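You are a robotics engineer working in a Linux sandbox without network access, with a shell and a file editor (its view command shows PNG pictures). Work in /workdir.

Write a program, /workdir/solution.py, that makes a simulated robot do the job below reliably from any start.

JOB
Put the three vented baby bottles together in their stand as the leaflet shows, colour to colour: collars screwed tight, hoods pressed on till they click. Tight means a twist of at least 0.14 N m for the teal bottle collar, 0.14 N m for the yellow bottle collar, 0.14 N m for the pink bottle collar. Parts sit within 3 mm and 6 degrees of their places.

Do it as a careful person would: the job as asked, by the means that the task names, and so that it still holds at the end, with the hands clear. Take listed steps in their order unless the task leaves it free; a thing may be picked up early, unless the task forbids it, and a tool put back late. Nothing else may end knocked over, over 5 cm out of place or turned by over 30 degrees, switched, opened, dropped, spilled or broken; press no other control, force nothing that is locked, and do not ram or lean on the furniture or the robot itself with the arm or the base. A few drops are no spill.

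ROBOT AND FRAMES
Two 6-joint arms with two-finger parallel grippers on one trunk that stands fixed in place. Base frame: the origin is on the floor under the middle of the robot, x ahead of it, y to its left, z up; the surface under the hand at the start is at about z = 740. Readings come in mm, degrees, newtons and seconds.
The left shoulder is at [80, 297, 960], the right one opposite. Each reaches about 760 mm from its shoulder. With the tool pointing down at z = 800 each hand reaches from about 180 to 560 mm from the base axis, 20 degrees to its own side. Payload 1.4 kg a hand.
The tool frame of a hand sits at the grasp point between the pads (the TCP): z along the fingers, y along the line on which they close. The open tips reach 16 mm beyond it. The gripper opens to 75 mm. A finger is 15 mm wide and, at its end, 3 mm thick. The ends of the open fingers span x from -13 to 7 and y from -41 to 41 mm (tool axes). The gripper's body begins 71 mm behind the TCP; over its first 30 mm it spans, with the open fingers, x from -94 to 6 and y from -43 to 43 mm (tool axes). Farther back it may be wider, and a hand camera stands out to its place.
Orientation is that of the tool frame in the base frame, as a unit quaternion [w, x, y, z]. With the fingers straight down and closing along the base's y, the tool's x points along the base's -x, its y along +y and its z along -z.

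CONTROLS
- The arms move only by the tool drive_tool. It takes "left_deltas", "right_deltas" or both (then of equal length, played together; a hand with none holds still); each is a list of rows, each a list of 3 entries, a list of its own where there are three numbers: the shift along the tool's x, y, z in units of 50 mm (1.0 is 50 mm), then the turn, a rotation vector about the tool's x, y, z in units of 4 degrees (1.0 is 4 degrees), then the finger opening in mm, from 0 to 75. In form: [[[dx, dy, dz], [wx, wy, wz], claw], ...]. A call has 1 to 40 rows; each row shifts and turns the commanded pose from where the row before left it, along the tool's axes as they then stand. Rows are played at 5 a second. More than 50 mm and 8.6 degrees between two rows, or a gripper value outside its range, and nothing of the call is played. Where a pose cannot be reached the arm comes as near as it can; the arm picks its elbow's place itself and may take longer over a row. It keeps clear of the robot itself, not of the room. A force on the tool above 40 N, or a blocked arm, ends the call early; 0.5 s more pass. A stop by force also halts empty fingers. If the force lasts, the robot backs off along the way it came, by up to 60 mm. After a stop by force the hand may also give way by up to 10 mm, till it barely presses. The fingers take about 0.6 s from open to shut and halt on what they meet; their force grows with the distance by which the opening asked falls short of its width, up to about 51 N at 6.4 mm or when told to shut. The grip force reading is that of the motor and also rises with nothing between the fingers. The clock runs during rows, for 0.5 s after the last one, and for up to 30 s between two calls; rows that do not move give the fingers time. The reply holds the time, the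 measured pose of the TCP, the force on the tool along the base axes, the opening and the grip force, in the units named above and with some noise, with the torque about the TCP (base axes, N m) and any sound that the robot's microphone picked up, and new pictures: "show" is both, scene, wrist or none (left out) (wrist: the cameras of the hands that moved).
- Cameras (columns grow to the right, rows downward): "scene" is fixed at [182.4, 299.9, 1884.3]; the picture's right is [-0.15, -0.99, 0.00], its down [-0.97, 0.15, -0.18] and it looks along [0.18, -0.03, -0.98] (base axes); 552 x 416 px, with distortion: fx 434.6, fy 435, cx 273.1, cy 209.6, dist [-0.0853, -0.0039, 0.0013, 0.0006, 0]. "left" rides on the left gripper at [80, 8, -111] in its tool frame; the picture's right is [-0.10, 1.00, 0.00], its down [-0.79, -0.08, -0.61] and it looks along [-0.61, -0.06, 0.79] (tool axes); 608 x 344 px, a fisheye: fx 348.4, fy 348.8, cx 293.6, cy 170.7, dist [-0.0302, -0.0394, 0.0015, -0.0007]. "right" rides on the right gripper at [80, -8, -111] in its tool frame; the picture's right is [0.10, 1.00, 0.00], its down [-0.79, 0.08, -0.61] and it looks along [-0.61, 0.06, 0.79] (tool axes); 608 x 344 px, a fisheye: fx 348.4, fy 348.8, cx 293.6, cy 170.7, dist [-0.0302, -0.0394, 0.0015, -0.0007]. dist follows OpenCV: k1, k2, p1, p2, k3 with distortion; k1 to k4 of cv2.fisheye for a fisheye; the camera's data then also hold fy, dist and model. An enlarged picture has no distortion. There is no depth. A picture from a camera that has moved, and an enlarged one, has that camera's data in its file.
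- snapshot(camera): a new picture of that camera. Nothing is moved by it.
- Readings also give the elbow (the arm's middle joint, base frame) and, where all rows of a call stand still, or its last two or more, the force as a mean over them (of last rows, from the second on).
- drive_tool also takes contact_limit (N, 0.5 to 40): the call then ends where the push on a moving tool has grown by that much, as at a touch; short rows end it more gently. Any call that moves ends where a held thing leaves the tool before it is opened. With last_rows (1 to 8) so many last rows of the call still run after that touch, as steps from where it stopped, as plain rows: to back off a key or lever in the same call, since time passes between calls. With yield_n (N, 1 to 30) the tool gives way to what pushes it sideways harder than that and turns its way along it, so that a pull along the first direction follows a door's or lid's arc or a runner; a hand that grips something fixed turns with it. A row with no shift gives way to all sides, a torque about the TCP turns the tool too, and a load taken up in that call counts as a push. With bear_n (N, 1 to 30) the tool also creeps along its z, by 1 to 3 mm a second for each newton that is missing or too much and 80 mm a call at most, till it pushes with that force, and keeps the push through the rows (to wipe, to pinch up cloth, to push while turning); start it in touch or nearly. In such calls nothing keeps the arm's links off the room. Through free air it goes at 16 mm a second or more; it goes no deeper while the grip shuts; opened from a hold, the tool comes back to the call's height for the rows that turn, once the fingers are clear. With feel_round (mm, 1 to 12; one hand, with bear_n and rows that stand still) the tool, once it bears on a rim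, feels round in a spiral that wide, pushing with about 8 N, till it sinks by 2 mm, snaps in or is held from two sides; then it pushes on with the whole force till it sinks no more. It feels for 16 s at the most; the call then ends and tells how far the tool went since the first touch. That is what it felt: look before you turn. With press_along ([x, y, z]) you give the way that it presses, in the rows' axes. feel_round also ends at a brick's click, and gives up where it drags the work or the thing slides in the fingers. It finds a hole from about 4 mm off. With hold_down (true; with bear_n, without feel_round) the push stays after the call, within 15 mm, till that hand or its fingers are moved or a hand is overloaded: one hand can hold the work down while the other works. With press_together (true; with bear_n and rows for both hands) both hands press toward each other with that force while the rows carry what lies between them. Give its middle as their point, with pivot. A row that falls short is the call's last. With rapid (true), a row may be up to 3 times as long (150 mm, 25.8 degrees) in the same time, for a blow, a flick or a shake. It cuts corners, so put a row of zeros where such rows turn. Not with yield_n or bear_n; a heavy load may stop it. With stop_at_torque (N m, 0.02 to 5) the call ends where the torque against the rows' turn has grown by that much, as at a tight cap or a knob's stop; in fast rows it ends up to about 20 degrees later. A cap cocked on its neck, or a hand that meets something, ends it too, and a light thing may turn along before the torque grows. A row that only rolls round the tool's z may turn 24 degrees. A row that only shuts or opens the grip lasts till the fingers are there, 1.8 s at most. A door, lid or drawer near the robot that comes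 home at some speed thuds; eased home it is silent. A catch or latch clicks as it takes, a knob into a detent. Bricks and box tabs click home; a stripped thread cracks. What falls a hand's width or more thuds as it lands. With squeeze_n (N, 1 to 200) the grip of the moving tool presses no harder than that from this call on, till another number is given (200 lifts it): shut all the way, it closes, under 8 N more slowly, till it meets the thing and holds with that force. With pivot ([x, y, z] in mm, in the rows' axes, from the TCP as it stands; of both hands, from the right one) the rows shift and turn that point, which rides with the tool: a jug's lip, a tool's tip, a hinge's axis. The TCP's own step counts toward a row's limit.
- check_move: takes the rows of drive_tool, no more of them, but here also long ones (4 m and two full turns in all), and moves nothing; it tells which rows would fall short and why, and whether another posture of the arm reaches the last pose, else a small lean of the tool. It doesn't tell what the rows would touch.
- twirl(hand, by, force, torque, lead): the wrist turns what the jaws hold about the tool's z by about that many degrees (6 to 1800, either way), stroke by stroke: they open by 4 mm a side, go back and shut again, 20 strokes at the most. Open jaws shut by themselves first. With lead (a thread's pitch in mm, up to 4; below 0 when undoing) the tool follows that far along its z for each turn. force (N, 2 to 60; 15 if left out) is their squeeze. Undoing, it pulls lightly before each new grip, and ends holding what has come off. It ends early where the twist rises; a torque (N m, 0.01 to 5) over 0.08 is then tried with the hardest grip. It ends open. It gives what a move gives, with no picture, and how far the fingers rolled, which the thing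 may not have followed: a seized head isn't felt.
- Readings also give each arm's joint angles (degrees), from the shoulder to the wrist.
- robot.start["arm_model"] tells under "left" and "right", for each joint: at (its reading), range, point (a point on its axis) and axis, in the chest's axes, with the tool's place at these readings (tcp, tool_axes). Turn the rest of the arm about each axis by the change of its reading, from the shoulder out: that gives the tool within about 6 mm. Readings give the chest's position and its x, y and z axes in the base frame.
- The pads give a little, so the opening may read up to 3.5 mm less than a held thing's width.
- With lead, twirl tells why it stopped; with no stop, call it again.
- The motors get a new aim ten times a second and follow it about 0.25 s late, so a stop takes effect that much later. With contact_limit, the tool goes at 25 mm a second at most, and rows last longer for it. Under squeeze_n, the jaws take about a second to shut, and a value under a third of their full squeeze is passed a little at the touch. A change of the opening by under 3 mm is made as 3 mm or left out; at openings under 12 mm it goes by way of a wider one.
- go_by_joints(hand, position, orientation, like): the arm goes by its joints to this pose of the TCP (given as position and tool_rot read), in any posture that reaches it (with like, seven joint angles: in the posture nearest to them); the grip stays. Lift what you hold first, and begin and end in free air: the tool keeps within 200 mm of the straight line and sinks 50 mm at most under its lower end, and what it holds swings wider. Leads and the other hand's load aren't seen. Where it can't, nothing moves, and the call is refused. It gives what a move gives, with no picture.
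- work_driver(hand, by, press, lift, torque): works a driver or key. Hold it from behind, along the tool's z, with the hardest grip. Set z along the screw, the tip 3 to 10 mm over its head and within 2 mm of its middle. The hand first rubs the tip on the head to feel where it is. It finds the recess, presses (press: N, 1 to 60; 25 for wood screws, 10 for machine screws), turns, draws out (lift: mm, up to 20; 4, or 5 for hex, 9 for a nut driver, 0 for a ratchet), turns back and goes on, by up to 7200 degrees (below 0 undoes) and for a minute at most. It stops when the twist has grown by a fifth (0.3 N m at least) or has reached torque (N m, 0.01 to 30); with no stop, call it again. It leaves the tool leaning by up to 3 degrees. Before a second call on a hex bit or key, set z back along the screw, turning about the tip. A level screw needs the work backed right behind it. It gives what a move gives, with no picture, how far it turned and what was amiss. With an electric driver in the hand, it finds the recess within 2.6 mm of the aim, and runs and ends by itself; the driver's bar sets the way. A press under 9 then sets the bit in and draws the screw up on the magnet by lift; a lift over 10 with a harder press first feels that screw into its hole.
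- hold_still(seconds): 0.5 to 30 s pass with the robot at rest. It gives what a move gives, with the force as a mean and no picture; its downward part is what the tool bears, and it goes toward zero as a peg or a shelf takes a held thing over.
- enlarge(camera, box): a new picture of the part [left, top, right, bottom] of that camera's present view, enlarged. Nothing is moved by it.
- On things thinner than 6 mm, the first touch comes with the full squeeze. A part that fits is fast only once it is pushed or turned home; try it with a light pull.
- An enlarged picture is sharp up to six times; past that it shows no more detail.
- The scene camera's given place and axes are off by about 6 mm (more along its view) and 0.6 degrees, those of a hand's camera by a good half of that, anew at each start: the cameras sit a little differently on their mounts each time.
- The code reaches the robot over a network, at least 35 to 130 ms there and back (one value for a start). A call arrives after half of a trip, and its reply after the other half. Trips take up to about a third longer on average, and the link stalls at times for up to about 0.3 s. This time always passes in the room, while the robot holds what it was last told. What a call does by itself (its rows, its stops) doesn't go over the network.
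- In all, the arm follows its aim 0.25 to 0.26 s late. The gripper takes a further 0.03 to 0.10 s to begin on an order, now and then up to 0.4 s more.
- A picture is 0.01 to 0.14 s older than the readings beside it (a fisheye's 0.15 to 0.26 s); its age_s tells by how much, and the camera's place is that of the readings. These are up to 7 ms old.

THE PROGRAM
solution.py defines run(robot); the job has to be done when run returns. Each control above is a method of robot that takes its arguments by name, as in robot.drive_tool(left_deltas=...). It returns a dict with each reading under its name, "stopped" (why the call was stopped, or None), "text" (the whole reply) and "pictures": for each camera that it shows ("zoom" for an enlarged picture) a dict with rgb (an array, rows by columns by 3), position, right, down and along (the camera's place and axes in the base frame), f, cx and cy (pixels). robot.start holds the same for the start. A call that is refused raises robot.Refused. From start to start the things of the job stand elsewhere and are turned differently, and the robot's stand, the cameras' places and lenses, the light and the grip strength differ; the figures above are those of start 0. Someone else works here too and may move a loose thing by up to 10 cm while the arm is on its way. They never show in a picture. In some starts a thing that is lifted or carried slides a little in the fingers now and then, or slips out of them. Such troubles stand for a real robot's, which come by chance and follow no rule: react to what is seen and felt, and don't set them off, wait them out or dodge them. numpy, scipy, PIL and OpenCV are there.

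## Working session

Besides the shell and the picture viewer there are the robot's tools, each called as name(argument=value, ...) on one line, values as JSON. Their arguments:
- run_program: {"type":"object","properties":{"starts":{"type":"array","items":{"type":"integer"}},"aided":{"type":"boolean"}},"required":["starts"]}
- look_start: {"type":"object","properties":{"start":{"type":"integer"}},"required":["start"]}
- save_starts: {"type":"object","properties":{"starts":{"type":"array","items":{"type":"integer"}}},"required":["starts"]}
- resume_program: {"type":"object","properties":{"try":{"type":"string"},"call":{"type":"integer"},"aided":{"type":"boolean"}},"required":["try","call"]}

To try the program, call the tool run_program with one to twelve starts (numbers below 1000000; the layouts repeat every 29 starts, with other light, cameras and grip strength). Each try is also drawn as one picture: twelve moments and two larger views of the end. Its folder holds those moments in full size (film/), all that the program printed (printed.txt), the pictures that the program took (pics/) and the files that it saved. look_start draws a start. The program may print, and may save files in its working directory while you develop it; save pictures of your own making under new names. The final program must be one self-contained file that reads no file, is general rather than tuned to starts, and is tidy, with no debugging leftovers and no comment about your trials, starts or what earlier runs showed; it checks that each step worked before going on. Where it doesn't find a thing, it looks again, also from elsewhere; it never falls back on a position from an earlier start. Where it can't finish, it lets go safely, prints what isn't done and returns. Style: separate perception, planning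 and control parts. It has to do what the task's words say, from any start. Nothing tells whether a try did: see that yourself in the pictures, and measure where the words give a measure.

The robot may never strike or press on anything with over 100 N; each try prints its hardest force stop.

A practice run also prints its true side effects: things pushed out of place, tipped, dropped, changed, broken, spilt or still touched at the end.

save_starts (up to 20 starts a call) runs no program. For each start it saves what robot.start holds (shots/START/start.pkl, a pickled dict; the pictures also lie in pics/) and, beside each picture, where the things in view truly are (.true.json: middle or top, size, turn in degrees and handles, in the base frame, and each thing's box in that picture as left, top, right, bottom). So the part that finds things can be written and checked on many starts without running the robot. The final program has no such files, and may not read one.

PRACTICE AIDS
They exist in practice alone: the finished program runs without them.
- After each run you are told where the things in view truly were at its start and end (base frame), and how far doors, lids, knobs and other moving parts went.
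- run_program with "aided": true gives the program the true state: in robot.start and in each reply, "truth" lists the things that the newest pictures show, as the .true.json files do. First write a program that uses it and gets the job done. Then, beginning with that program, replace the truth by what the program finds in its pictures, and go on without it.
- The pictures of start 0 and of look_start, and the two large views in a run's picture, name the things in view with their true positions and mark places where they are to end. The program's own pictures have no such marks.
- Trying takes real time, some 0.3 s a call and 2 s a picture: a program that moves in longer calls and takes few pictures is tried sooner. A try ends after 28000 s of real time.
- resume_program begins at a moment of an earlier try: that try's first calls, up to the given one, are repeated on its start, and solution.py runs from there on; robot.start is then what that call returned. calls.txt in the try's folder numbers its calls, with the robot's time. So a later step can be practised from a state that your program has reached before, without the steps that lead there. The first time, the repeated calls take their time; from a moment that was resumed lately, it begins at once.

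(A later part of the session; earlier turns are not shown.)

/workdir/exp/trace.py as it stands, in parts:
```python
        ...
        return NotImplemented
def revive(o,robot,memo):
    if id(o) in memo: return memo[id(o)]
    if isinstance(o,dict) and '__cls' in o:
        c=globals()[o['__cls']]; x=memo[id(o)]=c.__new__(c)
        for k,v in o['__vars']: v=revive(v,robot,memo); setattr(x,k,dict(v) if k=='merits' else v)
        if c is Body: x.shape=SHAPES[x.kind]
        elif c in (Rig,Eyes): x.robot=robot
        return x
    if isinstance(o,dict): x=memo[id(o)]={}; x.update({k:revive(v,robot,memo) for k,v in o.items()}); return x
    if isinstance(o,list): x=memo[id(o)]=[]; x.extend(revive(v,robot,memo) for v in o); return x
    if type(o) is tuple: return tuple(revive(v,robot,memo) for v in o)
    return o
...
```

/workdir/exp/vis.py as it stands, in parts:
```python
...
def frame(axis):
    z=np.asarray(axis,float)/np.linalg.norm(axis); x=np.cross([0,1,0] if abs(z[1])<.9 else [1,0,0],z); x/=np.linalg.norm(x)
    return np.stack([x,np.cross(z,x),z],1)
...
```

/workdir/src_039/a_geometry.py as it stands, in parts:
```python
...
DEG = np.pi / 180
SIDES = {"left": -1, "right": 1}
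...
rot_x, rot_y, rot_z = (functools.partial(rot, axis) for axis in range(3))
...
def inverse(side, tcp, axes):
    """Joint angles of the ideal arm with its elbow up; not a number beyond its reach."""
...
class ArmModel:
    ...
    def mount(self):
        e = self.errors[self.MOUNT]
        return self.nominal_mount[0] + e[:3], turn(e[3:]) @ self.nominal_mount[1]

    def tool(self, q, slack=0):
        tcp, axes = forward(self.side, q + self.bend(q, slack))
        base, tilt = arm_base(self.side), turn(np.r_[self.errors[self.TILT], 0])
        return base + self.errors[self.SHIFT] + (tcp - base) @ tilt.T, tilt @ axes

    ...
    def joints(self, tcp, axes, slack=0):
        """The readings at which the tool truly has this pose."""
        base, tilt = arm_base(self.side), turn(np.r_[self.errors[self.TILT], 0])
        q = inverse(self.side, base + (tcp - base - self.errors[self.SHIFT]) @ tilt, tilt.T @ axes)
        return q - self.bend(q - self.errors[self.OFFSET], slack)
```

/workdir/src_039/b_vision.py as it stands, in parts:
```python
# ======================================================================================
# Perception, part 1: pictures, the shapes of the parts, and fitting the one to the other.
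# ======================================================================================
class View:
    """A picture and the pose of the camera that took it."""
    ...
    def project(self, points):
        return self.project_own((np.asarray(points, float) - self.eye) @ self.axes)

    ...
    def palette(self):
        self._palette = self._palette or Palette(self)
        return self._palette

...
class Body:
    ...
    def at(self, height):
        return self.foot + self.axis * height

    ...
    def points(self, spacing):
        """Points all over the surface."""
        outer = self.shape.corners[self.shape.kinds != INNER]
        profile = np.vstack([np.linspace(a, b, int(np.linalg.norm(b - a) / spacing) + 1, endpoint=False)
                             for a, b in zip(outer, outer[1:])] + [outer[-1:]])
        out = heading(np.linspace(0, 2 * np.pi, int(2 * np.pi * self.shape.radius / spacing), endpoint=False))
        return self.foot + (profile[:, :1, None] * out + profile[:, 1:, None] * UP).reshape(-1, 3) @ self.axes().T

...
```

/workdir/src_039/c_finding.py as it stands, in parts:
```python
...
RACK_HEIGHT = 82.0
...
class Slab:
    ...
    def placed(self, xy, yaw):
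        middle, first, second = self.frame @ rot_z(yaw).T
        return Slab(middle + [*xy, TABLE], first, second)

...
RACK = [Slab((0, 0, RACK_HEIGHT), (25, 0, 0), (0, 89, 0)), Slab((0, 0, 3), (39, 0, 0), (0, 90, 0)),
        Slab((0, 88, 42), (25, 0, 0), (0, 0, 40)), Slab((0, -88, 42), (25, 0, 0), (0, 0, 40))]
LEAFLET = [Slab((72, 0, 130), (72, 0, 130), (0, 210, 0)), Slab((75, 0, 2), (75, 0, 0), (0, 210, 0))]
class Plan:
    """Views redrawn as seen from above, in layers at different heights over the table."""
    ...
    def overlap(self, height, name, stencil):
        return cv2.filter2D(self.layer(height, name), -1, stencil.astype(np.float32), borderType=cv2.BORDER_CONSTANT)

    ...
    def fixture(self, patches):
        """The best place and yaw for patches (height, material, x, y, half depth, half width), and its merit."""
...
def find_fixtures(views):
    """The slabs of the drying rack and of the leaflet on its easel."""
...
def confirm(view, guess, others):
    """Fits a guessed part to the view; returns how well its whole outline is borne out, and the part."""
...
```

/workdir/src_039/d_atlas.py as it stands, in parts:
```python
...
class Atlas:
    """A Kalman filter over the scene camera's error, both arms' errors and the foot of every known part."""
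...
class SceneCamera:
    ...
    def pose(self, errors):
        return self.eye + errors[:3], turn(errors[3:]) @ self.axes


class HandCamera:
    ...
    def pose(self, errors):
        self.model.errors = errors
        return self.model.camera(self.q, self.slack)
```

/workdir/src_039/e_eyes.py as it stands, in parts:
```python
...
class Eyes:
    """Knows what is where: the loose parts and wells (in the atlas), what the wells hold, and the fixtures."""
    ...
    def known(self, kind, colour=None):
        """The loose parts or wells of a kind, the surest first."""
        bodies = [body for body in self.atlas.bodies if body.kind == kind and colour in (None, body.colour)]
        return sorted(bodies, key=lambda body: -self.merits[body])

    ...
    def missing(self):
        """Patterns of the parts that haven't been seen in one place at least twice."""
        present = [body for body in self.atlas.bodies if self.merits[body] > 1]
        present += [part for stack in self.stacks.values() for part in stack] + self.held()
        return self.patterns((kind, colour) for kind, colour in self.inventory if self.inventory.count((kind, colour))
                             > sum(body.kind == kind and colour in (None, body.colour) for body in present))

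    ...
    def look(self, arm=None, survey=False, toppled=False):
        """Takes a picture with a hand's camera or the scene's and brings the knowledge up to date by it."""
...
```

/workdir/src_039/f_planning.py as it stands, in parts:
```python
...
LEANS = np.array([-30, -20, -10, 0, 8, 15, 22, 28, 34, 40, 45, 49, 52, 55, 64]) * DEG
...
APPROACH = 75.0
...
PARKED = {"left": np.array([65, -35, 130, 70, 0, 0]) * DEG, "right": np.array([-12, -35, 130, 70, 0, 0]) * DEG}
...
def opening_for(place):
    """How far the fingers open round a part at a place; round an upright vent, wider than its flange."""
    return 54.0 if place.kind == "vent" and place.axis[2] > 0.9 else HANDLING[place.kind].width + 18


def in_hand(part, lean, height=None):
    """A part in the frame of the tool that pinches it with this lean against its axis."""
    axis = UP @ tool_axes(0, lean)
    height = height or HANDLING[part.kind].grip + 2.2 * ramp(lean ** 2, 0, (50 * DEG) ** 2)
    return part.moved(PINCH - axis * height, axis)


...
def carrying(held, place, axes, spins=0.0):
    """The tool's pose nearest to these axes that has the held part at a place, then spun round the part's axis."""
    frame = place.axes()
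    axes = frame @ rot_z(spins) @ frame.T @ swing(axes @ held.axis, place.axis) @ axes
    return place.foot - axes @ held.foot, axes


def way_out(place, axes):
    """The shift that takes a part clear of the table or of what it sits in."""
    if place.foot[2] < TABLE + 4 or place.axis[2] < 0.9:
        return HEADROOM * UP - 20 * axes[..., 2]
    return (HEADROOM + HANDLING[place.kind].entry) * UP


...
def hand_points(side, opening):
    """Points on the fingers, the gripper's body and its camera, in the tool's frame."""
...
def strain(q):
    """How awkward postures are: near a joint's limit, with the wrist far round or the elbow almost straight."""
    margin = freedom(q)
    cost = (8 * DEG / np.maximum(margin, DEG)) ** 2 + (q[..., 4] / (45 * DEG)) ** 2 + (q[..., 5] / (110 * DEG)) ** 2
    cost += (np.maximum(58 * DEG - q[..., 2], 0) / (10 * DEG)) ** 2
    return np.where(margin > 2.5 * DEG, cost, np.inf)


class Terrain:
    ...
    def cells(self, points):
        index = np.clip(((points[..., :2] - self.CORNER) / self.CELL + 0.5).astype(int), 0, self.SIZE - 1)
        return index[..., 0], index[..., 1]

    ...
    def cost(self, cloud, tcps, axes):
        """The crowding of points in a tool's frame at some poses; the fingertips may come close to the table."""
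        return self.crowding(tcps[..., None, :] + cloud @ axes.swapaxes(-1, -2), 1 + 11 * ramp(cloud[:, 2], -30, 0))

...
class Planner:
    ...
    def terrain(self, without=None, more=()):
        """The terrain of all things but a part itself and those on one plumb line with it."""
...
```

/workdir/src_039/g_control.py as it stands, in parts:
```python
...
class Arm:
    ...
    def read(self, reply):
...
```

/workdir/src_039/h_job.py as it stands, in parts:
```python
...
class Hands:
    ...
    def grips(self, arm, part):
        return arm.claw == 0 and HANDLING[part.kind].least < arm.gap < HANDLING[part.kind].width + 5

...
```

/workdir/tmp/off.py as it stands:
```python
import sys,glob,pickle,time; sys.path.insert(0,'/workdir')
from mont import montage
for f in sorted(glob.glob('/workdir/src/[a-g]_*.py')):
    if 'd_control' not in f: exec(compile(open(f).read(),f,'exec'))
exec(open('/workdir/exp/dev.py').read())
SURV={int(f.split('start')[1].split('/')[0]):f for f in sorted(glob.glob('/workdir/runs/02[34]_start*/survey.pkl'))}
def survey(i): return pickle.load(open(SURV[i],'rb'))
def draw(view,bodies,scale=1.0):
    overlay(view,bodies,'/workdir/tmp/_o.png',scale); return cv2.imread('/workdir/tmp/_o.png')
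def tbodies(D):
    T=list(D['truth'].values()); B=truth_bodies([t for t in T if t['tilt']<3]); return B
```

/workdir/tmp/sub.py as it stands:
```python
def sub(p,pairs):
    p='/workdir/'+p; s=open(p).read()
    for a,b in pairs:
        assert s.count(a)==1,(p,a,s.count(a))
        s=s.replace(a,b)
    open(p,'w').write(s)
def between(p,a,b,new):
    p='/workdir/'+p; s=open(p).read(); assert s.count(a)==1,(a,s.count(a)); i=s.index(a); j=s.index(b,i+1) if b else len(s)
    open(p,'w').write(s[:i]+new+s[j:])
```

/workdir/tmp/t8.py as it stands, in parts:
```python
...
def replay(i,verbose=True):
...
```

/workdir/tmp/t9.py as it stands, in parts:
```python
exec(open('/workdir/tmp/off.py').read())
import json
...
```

```bash
cd /workdir && cat > tmp/rev.py <<'EOF'
exec(open('/workdir/tmp/off.py').read())
exec(compile(open('/workdir/src/h_job.py').read(),'h_job','exec'))
np.set_printoptions(precision=1,suppress=True,linewidth=200)
_t=open('/workdir/exp/trace.py').read(); exec(_t[_t.index('def revive'):_t.index('def _ck')])
def load(p): return revive(pickle.load(open('/workdir/runs/'+p+'.pkl','rb')),None,{})
def topmap(job,name,extra=()):
    im=np.full((900,1500,3),255,np.uint8)
    px=lambda p:(int(800-p[1]),int(950-p[0]))
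    for s in job.eyes.slabs:
        for p in s.points(6): cv2.circle(im,px(p),1,(0,int(min(255,(p[2]-740))),0),-1)
    for b in job.eyes.atlas.bodies:
        for p in b.points(5): cv2.circle(im,px(p),1,(200,0,0),-1)
    for pts in extra:
        for p in pts: cv2.circle(im,px(p),1,(0,0,255),-1)
    cv2.imwrite(name,im)
EOF
cat > tmp/u1.py <<'EOF'
exec(open('/workdir/tmp/rev.py').read())
J=load('039_start5/ck0268'); P=J.planner; E=J.eyes
t=E.known('teat')[0]; print(t.foot)
for s in E.slabs[4:]: print(s.frame)
print(LEANS/DEG); print(P.grips(t))
T=P.terrain(t)
for lean in (28,40,49,55,64):
  held=in_hand(t,lean*DEG); side='right'; model=P.arms[side].model
  tcps,axes=carrying(held,t,np.eye(3),P.SPINS)
  poses=np.array([tcps + way_out(t, axes)] + [tcps - k * APPROACH * axes[..., 2] for k in (0, 0.4, 1)])
  st=strain(model.joints(poses,axes)).max(0); ok=np.isfinite(st)
  print(lean,[(int(np.arctan2(a[1,2],a[0,2])/DEG),round(s),c) for a,s,c in zip(axes[ok],st[ok],T.cost(hand_points(side,opening_for(t)),poses[:,ok],axes[ok]).max(0))])
topmap(J,'tmp/a.png')
EOF
python3 tmp/u1.py
```

```text
[ 611.4 -102.9  740. ]
[[659.9  90.1 870. ]
 [ 71.9   3.1 130. ]
 [ -9.2 209.8   0. ]]
[[662.9  90.3 742. ]
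 [ 74.9   3.3   0. ]
 [ -9.2 209.8   0. ]]
[-30. -20. -10.   0.   8.  15.  22.  28.  34.  40.  45.  49.  52.  55.  64.]
[[  inf   inf   inf   inf   inf   inf   inf   inf   inf   inf   inf 305.1 301.7 300.5 300.2]
 [309.5   inf   inf   inf   inf   inf   inf 301.  300.  300.  300.  300.  300.  300.  300.1]]
28 [(0, 2, np.float64(300.0)), (-6, 3, np.float64(300.0)), (-12, 4, np.float64(300.0)), (-18, 8, np.float64(300.0)), (53, 6, np.float64(300.0)), (47, 3, np.float64(300.0)), (41, 2, np.float64(300.0)), (35, 2, np.float64(300.0)), (29, 1, np.float64(300.0)), (23, 1, np.float64(300.0)), (17, 1, np.float64(300.0)), (11, 1, np.float64(300.0)), (5, 1, np.float64(300.0))]
40 [(0, 0, np.float64(300.0)), (-6, 0, np.float64(300.0)), (-12, 0, np.float64(300.0)), (-18, 1, np.float64(300.0)), (-24, 1, np.float64(300.0)), (-30, 1, np.float64(300.0)), (-36, 4, np.float64(300.0)), (77, 8, np.float64(300.0)), (71, 2, np.float64(300.0)), (65, 1, np.float64(300.0)), (59, 1, np.float64(300.0)), (53, 0, np.float64(300.0)), (47, 0, np.float64(300.0)), (41, 0, np.float64(300.0)), (35, 0, np.float64(300.0)), (29, 0, np.float64(300.0)), (23, 0, np.float64(300.0)), (17, 0, np.float64(300.0)), (11, 0, np.float64(300.0)), (5, 0, np.float64(300.0))]
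49 [(0, 0, np.float64(300.0)), (-6, 0, np.float64(300.0)), (-12, 1, np.float64(300.0)), (-18, 1, np.float64(300.0)), (-24, 1, np.float64(300.0)), (-30, 1, np.float64(300.0)), (-36, 1, np.float64(300.0)), (-42, 4, np.float64(300.0)), (83, 14, np.float64(300.0)), (77, 2, np.float64(300.0)), (71, 1, np.float64(300.0)), (65, 1, np.float64(300.0)), (59, 1, np.float64(300.0)), (53, 1, np.float64(300.0)), (47, 0, np.float64(300.0)), (41, 0, np.float64(300.0)), (35, 0, np.float64(300.0)), (29, 0, np.float64(300.0)), (23, 0, np.float64(300.0)), (17, 0, np.float64(300.0)), (11, 0, np.float64(300.0)), (5, 0, np.float64(300.0))]
55 [(0, 0, np.float64(300.0)), (-6, 1, np.float64(300.0)), (-12, 1, np.float64(300.0)), (-18, 1, np.float64(300.0)), (-24, 1, np.float64(300.0)), (-30, 2, np.float64(300.0)), (-36, 2, np.float64(300.0)), (-42, 3, np.float64(300.0)), (83, 7, np.float64(300.0)), (77, 2, np.float64(300.0)), (71, 2, np.float64(300.0)), (65, 1, np.float64(300.0)), (59, 1, np.float64(300.0)), (53, 1, np.float64(300.0)), (47, 1, np.float64(300.0)), (41, 0, np.float64(300.0)), (35, 0, np.float64(300.0)), (29, 0, np.float64(300.0)), (23, 0, np.float64(300.0)), (17, 0, np.float64(300.0)), (11, 0, np.float64(300.0)), (5, 0, np.float64(300.0))]
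64 [(0, 0, np.float64(300.0)), (-6, 1, np.float64(300.0)), (-12, 1, np.float64(300.0)), (-18, 1, np.float64(300.0)), (-24, 2, np.float64(300.0)), (-30, 2, np.float64(300.0)), (-36, 2, np.float64(300.0)), (-42, 3, np.float64(300.0)), (83, 6, np.float64(300.0)), (77, 2, np.float64(300.0)), (71, 2, np.float64(300.0)), (65, 2, np.float64(300.0)), (59, 1, np.float64(300.0)), (53, 1, np.float64(300.0)), (47, 1, np.float64(300.0)), (41, 0, np.float64(300.0)), (35, 0, np.float64(300.0)), (29, 0, np.float64(300.0)), (23, 0, np.float64(300.0)), (17, 0, np.float64(300.0)), (11, 0, np.float64(300.0)), (5, 0, np.float64(300.0))]
```

```bash
cd /workdir && cat > tmp/u2.py <<'EOF'
exec(open('/workdir/tmp/rev.py').read())
ims=[]
for run in sys.argv[1:]:
    f=sorted(glob.glob(f'/workdir/runs/{run}/ck*.pkl'))[0]; J=load(f[14:-4]); E=J.eyes
    v=View(pickle.load(open(f'/workdir/runs/{run}/start.pkl','rb'))['pictures']['scene'])
    v.eye,v.axes=SceneCamera(v).pose(E.atlas.state[:6])
    im=cv2.resize(v.rgb[...,::-1],None,fx=1.5,fy=1.5,interpolation=cv2.INTER_CUBIC).copy()
    for s in E.slabs:
        m,a,b=s.frame; c=v.project([m+a+b,m+a-b,m-a-b,m-a+b]); cv2.polylines(im,[((c+.5)*1.5).astype(np.int32)],True,(0,0,255),1)
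    cv2.putText(im,run,(5,20),0,.7,(0,0,255),2)
    ims.append(im); print(run,[s.frame[0] for s in E.slabs[::4]])
while len(ims)%2: ims.append(ims[0]*0)
cv2.imwrite('tmp/a.png',np.vstack([np.hstack(ims[i:i+2]) for i in range(0,len(ims),2)]))
EOF
python3 tmp/u2.py 039_start5 039_start6 039_start10 039_start11
```

```text
039_start5 [array([504., 423., 822.]), array([659.9,  90.1, 870. ])]
039_start6 [array([516., 429., 822.]), array([721.9, 153.5, 870. ])]
039_start10 [array([591., 411., 822.]), array([782.4,  53.6, 870. ])]
039_start11 [array([525., 480., 822.]), array([773.7,  39.3, 870. ])]
```

View /workdir/tmp/a.png

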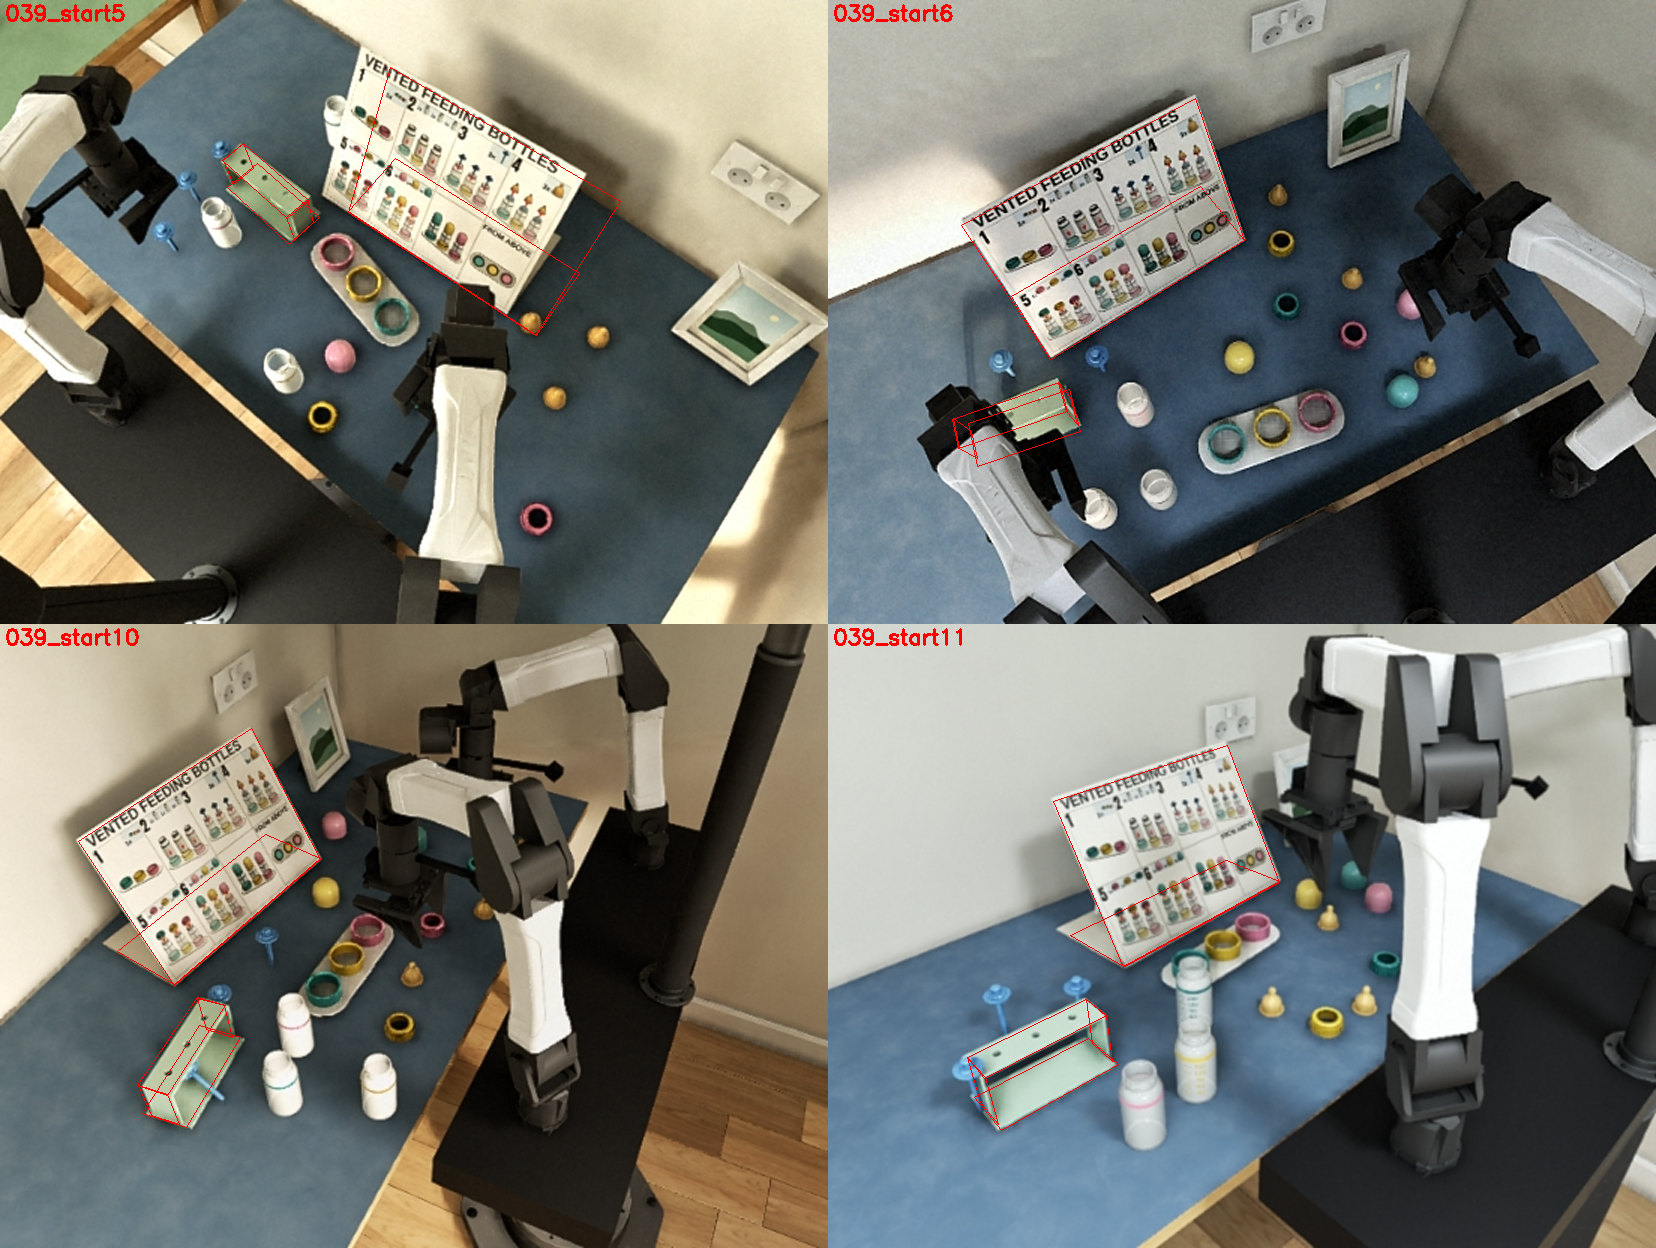

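```bash
cd /workdir && ls -d runs/02[34]_start* | tr '\n' ' '; ls runs/039_start5/pics | head -30 | tr '\n' ' '; cat runs/039_start5/pics/$(ls runs/039_start5/pics | grep json | sed -n 12p); head -30 runs/039_start5/calls.txt | cut -c1-120; cat exp/dev.py | head -60
```

```text
runs/023_start0 runs/023_start10 runs/024_start11 runs/024_start14 runs/024_start17 runs/024_start2 runs/024_start3 runs/024_start5 runs/024_start6 runs/024_start8 000_left.json 000_left.png 000_right.json 000_right.png 000_scene.json 000_scene.png 004_zoom.json 004_zoom.png 005_zoom.json 005_zoom.png 006_zoom.json 006_zoom.png 007_zoom.json 007_zoom.png 008_zoom.json 008_zoom.png 009_zoom.json 009_zoom.png 012_left.json 012_left.png 015_left.json 015_left.png 017_left.json 017_left.png 020_left.json 020_left.png 022_left.json 022_left.png 026_right.json 026_right.png {"position": [117.0, 252.6, 1038.6], "right": [0.7703, 0.6371, 0.0264], "down": [0.3695, -0.4799, 0.7957], "along": [0.5196, -0.6032, -0.6052], "f": 348.4, "cx": 293.6, "cy": 170.7, "fy": 348.8, "dist": [-0.0302, -0.0394, 0.0015, -0.0007], "model": "fisheye", "age_s": 0.172}1 4.0 s drive_tool
2 7.5 s drive_tool
3 7.7 s enlarge
4 7.8 s enlarge
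5 8.0 s enlarge
6 8.1 s enlarge
7 8.3 s enlarge
8 8.4 s enlarge
9 16.4 s drive_tool
10 16.5 s snapshot
11 22.9 s drive_tool
12 23.1 s snapshot
13 27.4 s drive_tool
14 27.5 s snapshot
15 32.2 s drive_tool
16 32.4 s snapshot
17 36.6 s drive_tool
18 36.8 s snapshot
19 41.7 s drive_tool
20 44.0 s drive_tool
21 44.1 s snapshot
22 50.3 s drive_tool
23 50.4 s snapshot
24 55.6 s drive_tool
25 55.7 s snapshot
26 60.1 s drive_tool
27 60.2 s snapshot
28 64.0 s drive_tool
29 73.3 s drive_tool
30 73.4 s snapshot

import pickle, time, re
np.set_printoptions(precision=2,suppress=True,linewidth=200)
class Logged:
    def __init__(s,robot): s.r=robot; s.start=robot.start; s.Refused=robot.Refused; s.truth=robot.start.get('truth'); s.n=0; s.clock=0
    def __getattr__(s,name):
        f=getattr(s.r,name)
        def g(**kw):
            r=f(**kw); s.n+=1; s.last=r; s.clock=r.get('clock',s.clock)
            if 'truth' in r: s.truth=r['truth']
            extra=[l for l in r['text'].split('\n') if not re.match(r'(clock|left_|right_|chest|taken|left joints|right joints|[\d.]+ times)',l)]
            if extra or r['stopped']: print('   [%d %s]'%(s.n,name),r['stopped'],extra)
            return r
        return g
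def show(A,tag=''):
    p,R=A.pose(); print(tag,'#%d'%A.robot.n,'p',p,'z',R[:,2]/DEG*[1,1,0],'lead',(A.aimed_joints()-A.q)/DEG,'F',A.force,'M',A.moment,'gap',A.gap,A.grip_force)
def save(name,obj): pickle.dump(obj,open(name,'wb'))
def overlay(view,bodies,name,scale=1.5):
    im=cv2.resize(view.rgb[...,::-1],None,fx=scale,fy=scale,interpolation=cv2.INTER_CUBIC).copy()
    for b in bodies:
        for u in Edges.of(view,b,[o for o in bodies if o is not b]).pixels: cv2.circle(im,tuple(np.round(((u+.5)*scale-.5)*16).astype(int)),11,(0,0,255),-1,cv2.LINE_AA,4)
    cv2.imwrite(name,im)
def truth_bodies(tr):
    out=[]
    for t in tr:
        c=np.array(t['centre']); n=t['name']
        if n=='bottle stand':
            for k,col in zip((-1,0,1),('teal','yellow','pink')): out.append(Body('well',col,c-[0,0,16]+k*80*heading(t['yaw']*DEG)))
        else:
            kind='collar' if 'collar' in n else 'hood' if 'hood' in n else 'bottle' if 'bottle' in n else 'vent' if 'vent' in n else 'teat'
            out.append(Body(kind,n.split()[0] if kind not in('vent','teat') else None,c-[0,0,SHAPES[kind].height/2]))
    return out
def near(robot,p,r=45):
    print('   truth:',[(t['name'].split()[-1],t['centre'],'tilt',t['tilt'],'yaw',t['yaw'],t['foot_top_z'],{k:v for k,v in t.items() if k not in('name','centre','tilt','yaw','foot_top_z','size','box')}) for t in robot.truth if flat_distance(t['centre'],p)<r])
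```

```bash
cd /workdir && cat > tmp/replay.py <<'EOF'
exec(open('/workdir/tmp/rev.py').read())
import json,re
from PIL import Image
def pic(f):
    d=json.load(open(f[:-4]+'.json')); d['rgb']=np.array(Image.open(f).convert('RGB')); return d
def quat(q): return Rotation.from_quat([*q[1:],q[0]]).as_matrix()
class RArm:
    held=None; gap=75.
    def __init__(s,side,model): s.side,s.model,s.q,s.slack=side,model,PARKED[side],np.zeros(6)
    def pose(s): return s.model.tool(s.q,s.slack)
class Replay:
    def __init__(s,run):
        s.i=int(run.split('start')[1]); s.start=pickle.load(open(f'/workdir/shots/{s.i%29}/start.pkl','rb'))
        s.files=[f for f in sorted(glob.glob(f'/workdir/runs/{run}/pics/*.png'),key=lambda f:int(f.split('/')[-1].split('_')[0])) if '/000_' not in f]; s.k=0
        s.mount={}
        for side in SIDES:
            p=s.start['pictures'][side]; R=quat(s.start[side+'_tool_rot']); v=View(p)
            s.mount[side]=((v.eye-s.start[side+'_position'])@R,R.T@v.axes)
    def enlarge(s,**k): s.k+=1; return dict(pictures=dict(zoom=pic(s.files[s.k-1])))
    def snapshot(s,camera): s.k+=1; return dict(pictures={camera:pic(s.files[s.k-1])})
    def next_arm(s,arms):
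        f=s.files[s.k]; side=f.split('_')[-1][:-4]
        if side=='zoom': return None
        v=View(pic(f)); R=v.axes@s.mount[side][1].T; arms[side].q=inverse(side,v.eye-R@s.mount[side][0],R); return arms[side]
def truth(i):
    T={}
    for c in ('scene','left','right'):
        for t in json.load(open(f'/workdir/shots/{i}/pics/000_{c}.true.json'))['things']: T[(t['name'],tuple(t['centre']))]=t
    return list(T.values())
def resurvey(run,n=9,hook=None):
    R=Replay(run); at=Atlas(); arms={s:RArm(s,at.models[s]) for s in SIDES}; E=Eyes(R,arms,at)
    views=[E.look(survey=True)]; E.slabs=sum(find_fixtures(views),[])
    if hook: hook(E,views[-1])
    for k in range(n):
        views.append(E.look(R.next_arm(arms),survey=True))
        if hook: hook(E,views[-1])
    return E,views,R
EOF
cat > tmp/u3.py <<'EOF'
exec(open('/workdir/tmp/replay.py').read())
import os
for run in sys.argv[1:]:
    t=time.time(); E,views,R=resurvey(run); s=sum(find_fixtures(views),[])
    print(run,[x.frame[0] for x in E.slabs[::4]],[x.frame[0] for x in s[::4]],[(b,int(E.merits[b])) for b in E.atlas.bodies if E.merits[b]<3],E.missing(),time.time()-t,flush=True)
    pickle.dump([dict(rgb=v.rgb,f=v.focal[0],fy=v.focal[1],cx=v.centre[0],cy=v.centre[1],model=v.lens,dist=v.distortion,position=v.eye,right=v.axes[:,0],down=v.axes[:,1],along=v.axes[:,2],hidden=v.hidden>0) for v in views],open(f'tmp/views_{R.i}.pkl','wb'))
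EOF
ls -d runs/03[289]*; (python3 tmp/u3.py 039_start5 039_start6 039_start10 039_start11 039_start4 039_start14 > tmp/u3a.txt 2>&1 &) ; python3 tmp/u3.py 039_start16 039_start18 038_start1 038_start2 038_start3 032_start0; sleep 10; cat tmp/u3a.txt
```

```text
runs/032_start0
runs/032_start12
runs/038_start1
runs/038_start2
runs/038_start3
runs/038_start4
runs/039_start10
runs/039_start11
runs/039_start14
runs/039_start16
runs/039_start18
runs/039_start4
runs/039_start5
runs/039_start6
039_start16 [array([489., 315., 822.]), array([711.,  42., 870.])] [array([492., 309., 822.]), array([714.,  39., 870.])] [(teal bottle, 2)] [] 25.84478783607483
039_start18 [array([609., 474., 822.]), array([803.4, 263.6, 870. ])] [array([612., 465., 822.]), array([800.7, 263.7, 870. ])] [(pink well, 1)] [] 27.006593465805054
038_start1 [array([459., 378., 822.]), array([659.9, 138.1, 870. ])] [array([459., 372., 822.]), array([659.9, 138.1, 870. ])] [(teat, 1)] [] 25.135193586349487
038_start2 [array([615., 465., 822.]), array([801., 249., 870.])] [array([609., 465., 822.]), array([798., 249., 870.])] [(teat, 1)] [] 28.59106993675232
038_start3 [array([561., 477., 822.]), array([785.7, 225.3, 870. ])] [array([555., 471., 822.]), array([785.7, 222.3, 870. ])] [] [] 28.28477931022644
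032_start0 [array([555., 579., 822.]), array([740.7, 321.3, 870. ])] [array([549., 573., 822.]), array([740.7, 321.3, 870. ])] [(yellow hood, 2)] [] 24.400699853897095
039_start5 [array([507., 426., 822.]), array([656.9, 159.1, 870. ])] [array([504., 423., 822.]), array([656.9,  90.1, 870. ])] [(vent, 2), (teal bottle, 1)] [] 26.19438147544861
039_start6 [array([522., 429., 822.]), array([724.9, 150.5, 870. ])] [array([516., 429., 822.]), array([721.9, 153.5, 870. ])] [] [] 24.047601461410522
039_start10 [array([591., 414., 822.]), array([785.4,  56.6, 870. ])] [array([591., 411., 822.]), array([782.4,  53.6, 870. ])] [] [vent] 27.82144522666931
039_start11 [array([531., 480., 822.])] [array([525., 480., 822.]), array([773.7,  42.3, 870. ])] [(vent, 2), (pink collar, 1), (yellow well, 1), (teal hood, 2)] [pink well] 27.84237813949585
039_start4 [array([498., 474., 822.]), array([755.7, 195.3, 870. ])] [array([498., 480., 822.]), array([755.7, 192.3, 870. ])] [] [] 25.979296922683716
039_start14 [array([528., 423., 822.]), array([737.9, 134.9, 870. ])] [array([519., 423., 822.]), array([732., 135., 870.])] [(teal bottle, 2)] [] 24.154771089553833
```

```bash
cd /workdir && cat > tmp/u4.py <<'EOF'
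exec(open('/workdir/tmp/replay.py').read())
def views_of(i):
    out=[]
    for d in pickle.load(open(f'/workdir/tmp/views_{i}.pkl','rb')):
        v=View(d); v.hidden=d['hidden'].astype(np.float32); out.append(v)
    return out
if __name__=='__main__':
    V=views_of(int(sys.argv[1])); s=sum(find_fixtures(V),[]); ims=[]
    for v in V:
        im=v.rgb[...,::-1].copy(); m=v.palette().maps; im2=(np.dstack([m['table'],m['paper'],m['paper']])*255).astype(np.uint8)
        for x in s[4:5]:
            mm,a,b=x.frame; c=v.project(np.vstack([np.linspace(p,q,10) for p,q in zip([mm+a+b,mm+a-b,mm-a-b,mm-a+b],[mm+a-b,mm-a-b,mm-a+b,mm+a+b])]))
            for I in (im,im2): cv2.polylines(I,[c.astype(np.int32)],True,(0,0,255),1)
        ims.append(np.hstack([cv2.resize(I,(425,241)) for I in (im,im2)]))
    cv2.imwrite('tmp/a.png',np.vstack([np.hstack(ims[i:i+2]) for i in range(0,10,2)]))
EOF
python3 tmp/u4.py 5
```

```text
(no output)
```

View /workdir/tmp/a.png

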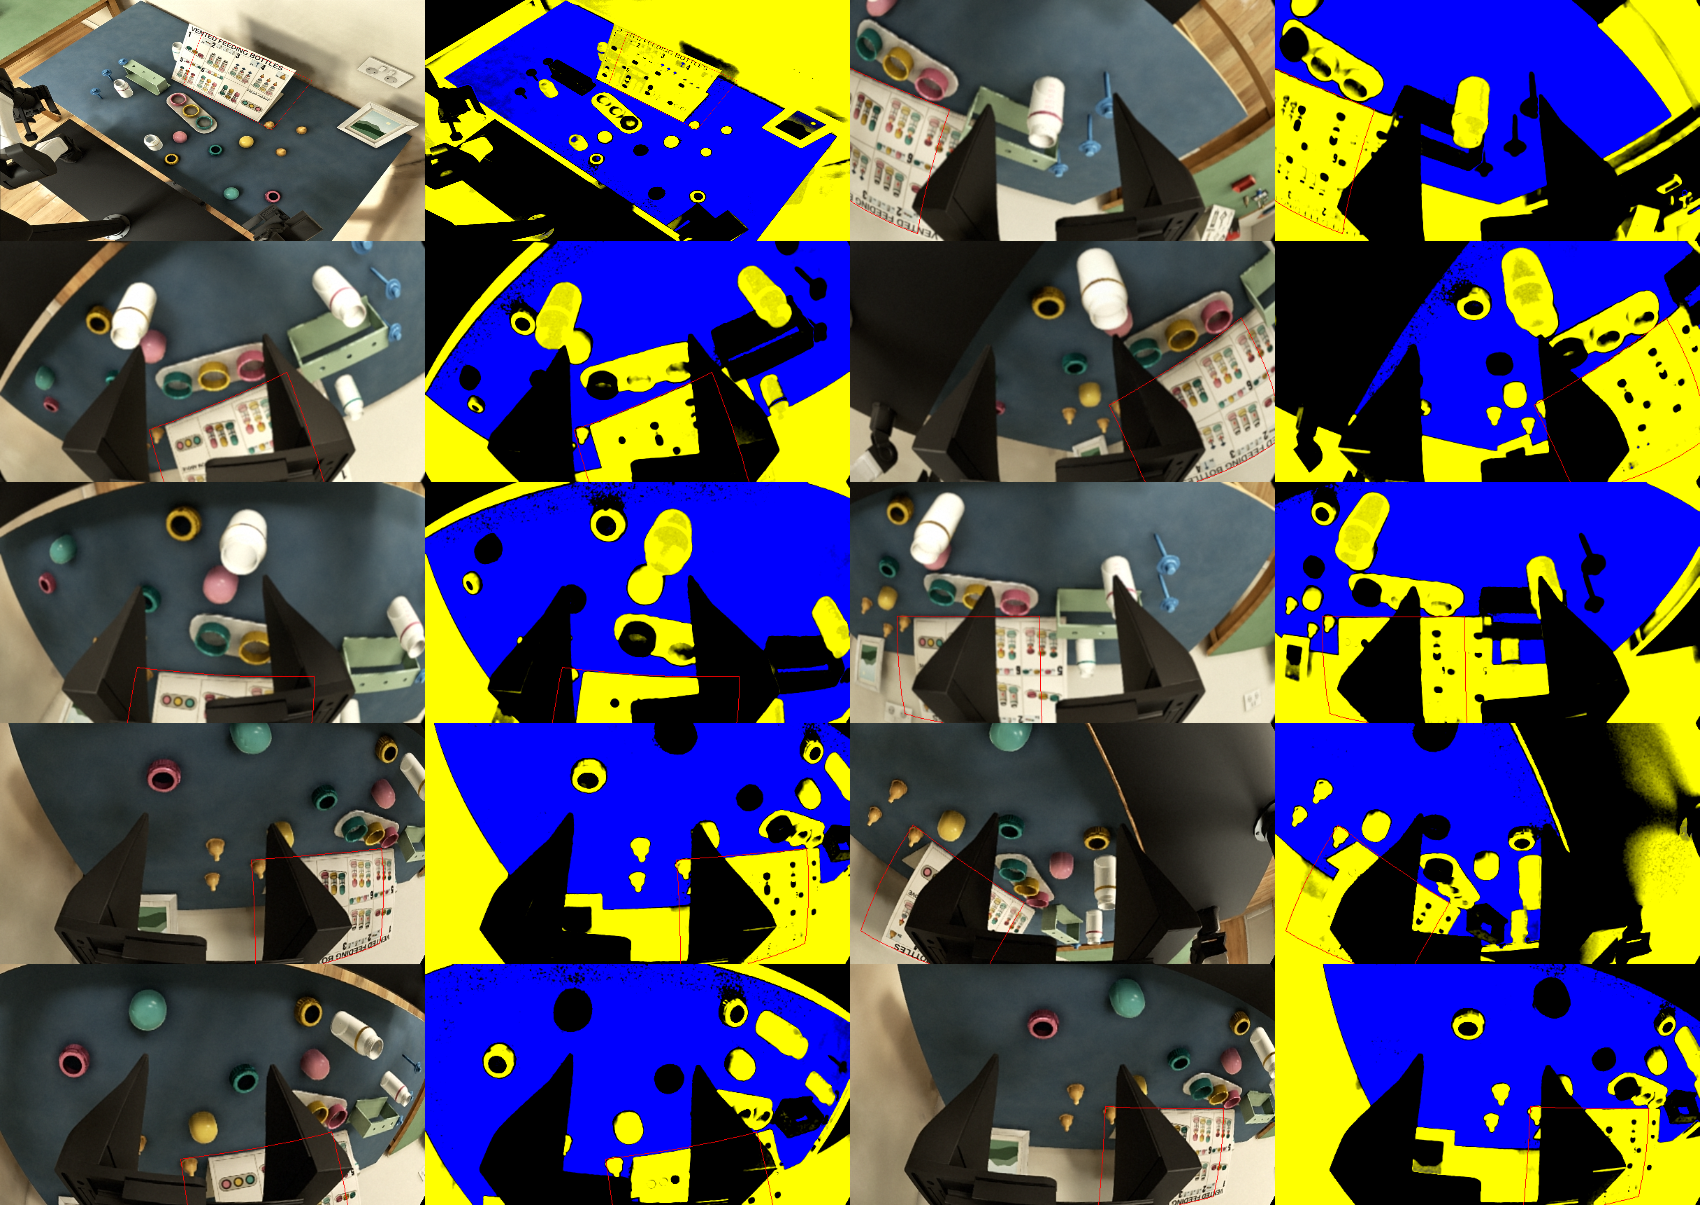

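```bash
cd /workdir && cat > tmp/e1.py <<'EOF'
exec(open('tmp/sub.py').read())
between('src/c_finding.py','    def fixture(self','def confirm(view','''    def fixture(self, expected, ruled_out=()):
        """The best place and yaw for patches (height, material, x, y, half depth, half width), and its merit."""
        grid, best = self.grid(max(patch[5] for patch in expected) + 20), (0, None, None)

        def share(yaw, height, name, x, y, *half):
            stencil = (np.abs(grid @ rot_z(yaw)[:2, :2] - (x, y)) < half).all(-1)
            return self.overlap(height, name, stencil) / (self.overlap(height, None, stencil) + 0.2 * stencil.sum())

        for yaw in np.arange(-40, 40.1, 2.5) * DEG:
            merit = np.prod([share(yaw, *patch) for patch in expected]
                            + [1 - share(yaw, *patch) for patch in ruled_out], axis=0)
            best = max(best, (merit.max(), self.cells.reshape(-1, 2)[merit.argmax()], yaw), key=lambda found: found[0])
        return best


def find_fixtures(views):
    """The slabs of the drying rack and of the leaflet on its easel."""
    plan = Plan(views)
    rack = plan.fixture([(RACK_HEIGHT, "green", 0, 0, 25, 89), (3, "green", 0, 0, 39, 90)])
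    leaflet = plan.fixture([(0, "paper", 14, 0, 14, 205), (0, "table", -10, 0, 10, 205),
                            (120, "paper", 66, 0, 20, 205)],
                           [(height, "table", x, y, 14, 12) for height, x in ((0, 16), (40, 30)) for y in (-198, 198)])
    return [[slab.placed(*found[1:]) for slab in slabs] if found[0] > 0.08 else []
            for slabs, found in ((RACK, rack), (LEAFLET, leaflet))]


''')
EOF
cat tmp/sub.py; python3 tmp/e1.py; cat > tmp/u5.py <<'EOF'
exec(open('/workdir/tmp/u4.py').read().split("if __name__")[0])
ims=[]
for i in (0,1,2,3,4,5,6,10,11,14,16,18):
    V=views_of(i); s0=sum(find_fixtures(V[:1]),[]); s=sum(find_fixtures(V),[]); v=V[0]; im=v.rgb[...,::-1].copy()
    for S,col in ((s0,(0,255,0)),(s,(0,0,255))):
      for x in S[::4]:
        m,a,b=x.frame; cv2.polylines(im,[v.project([m+a+b,m+a-b,m-a-b,m-a+b]).astype(np.int32)],True,col,2)
    ims.append(cv2.resize(im,(480,340),interpolation=cv2.INTER_AREA)); print(i,[x.frame[0] for x in s0[::4]],[x.frame[0] for x in s[::4]])
cv2.imwrite('tmp/a.png',np.vstack([np.hstack(ims[i:i+4]) for i in range(0,12,4)]))
EOF
python3 tmp/u5.py
```

```text
def sub(p,pairs):
    p='/workdir/'+p; s=open(p).read()
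    for a,b in pairs:
        assert s.count(a)==1,(p,a,s.count(a))
        s=s.replace(a,b)
    open(p,'w').write(s)
def between(p,a,b,new):
    p='/workdir/'+p; s=open(p).read(); assert s.count(a)==1,(a,s.count(a)); i=s.index(a); j=s.index(b,i+1) if b else len(s)
    open(p,'w').write(s[:i]+new+s[j:])
0 [array([555., 579., 822.]), array([740.7, 321.3, 870. ])] [array([549., 573., 822.]), array([740.7, 321.3, 870. ])]
1 [array([459., 378., 822.]), array([659.9, 135.1, 870. ])] [array([459., 372., 822.]), array([662.9, 132.1, 870. ])]
2 [array([615., 465., 822.]), array([801., 246., 870.])] [array([609., 465., 822.]), array([798., 249., 870.])]
3 [array([561., 477., 822.]), array([785.7, 225.3, 870. ])] [array([555., 471., 822.]), array([782.7, 222.3, 870. ])]
4 [array([498., 474., 822.]), array([755.9, 195.1, 870. ])] [array([498., 480., 822.]), array([755.9, 198.1, 870. ])]
5 [array([507., 426., 822.]), array([656.9, 153.1, 870. ])] [array([504., 423., 822.]), array([656.9, 153.1, 870. ])]
6 [array([522., 429., 822.]), array([724.9, 150.5, 870. ])] [array([516., 429., 822.]), array([721.9, 150.5, 870. ])]
10 [array([591., 414., 822.]), array([785.4,  59.6, 870. ])] [array([591., 411., 822.]), array([782.4,  56.6, 870. ])]
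11 [array([531., 480., 822.]), array([848.3, 248.6, 870. ])] [array([525., 480., 822.]), array([853.7, 245.4, 870. ])]
14 [array([528., 423., 822.]), array([737.9, 134.9, 870. ])] [array([519., 423., 822.]), array([732., 132., 870.])]
16 [array([489., 315., 822.]), array([711.,  42., 870.])] [array([492., 309., 822.]), array([714.,  42., 870.])]
18 [array([609., 474., 822.]), array([803.4, 263.6, 870. ])] [array([612., 465., 822.]), array([800.4, 263.6, 870. ])]
```

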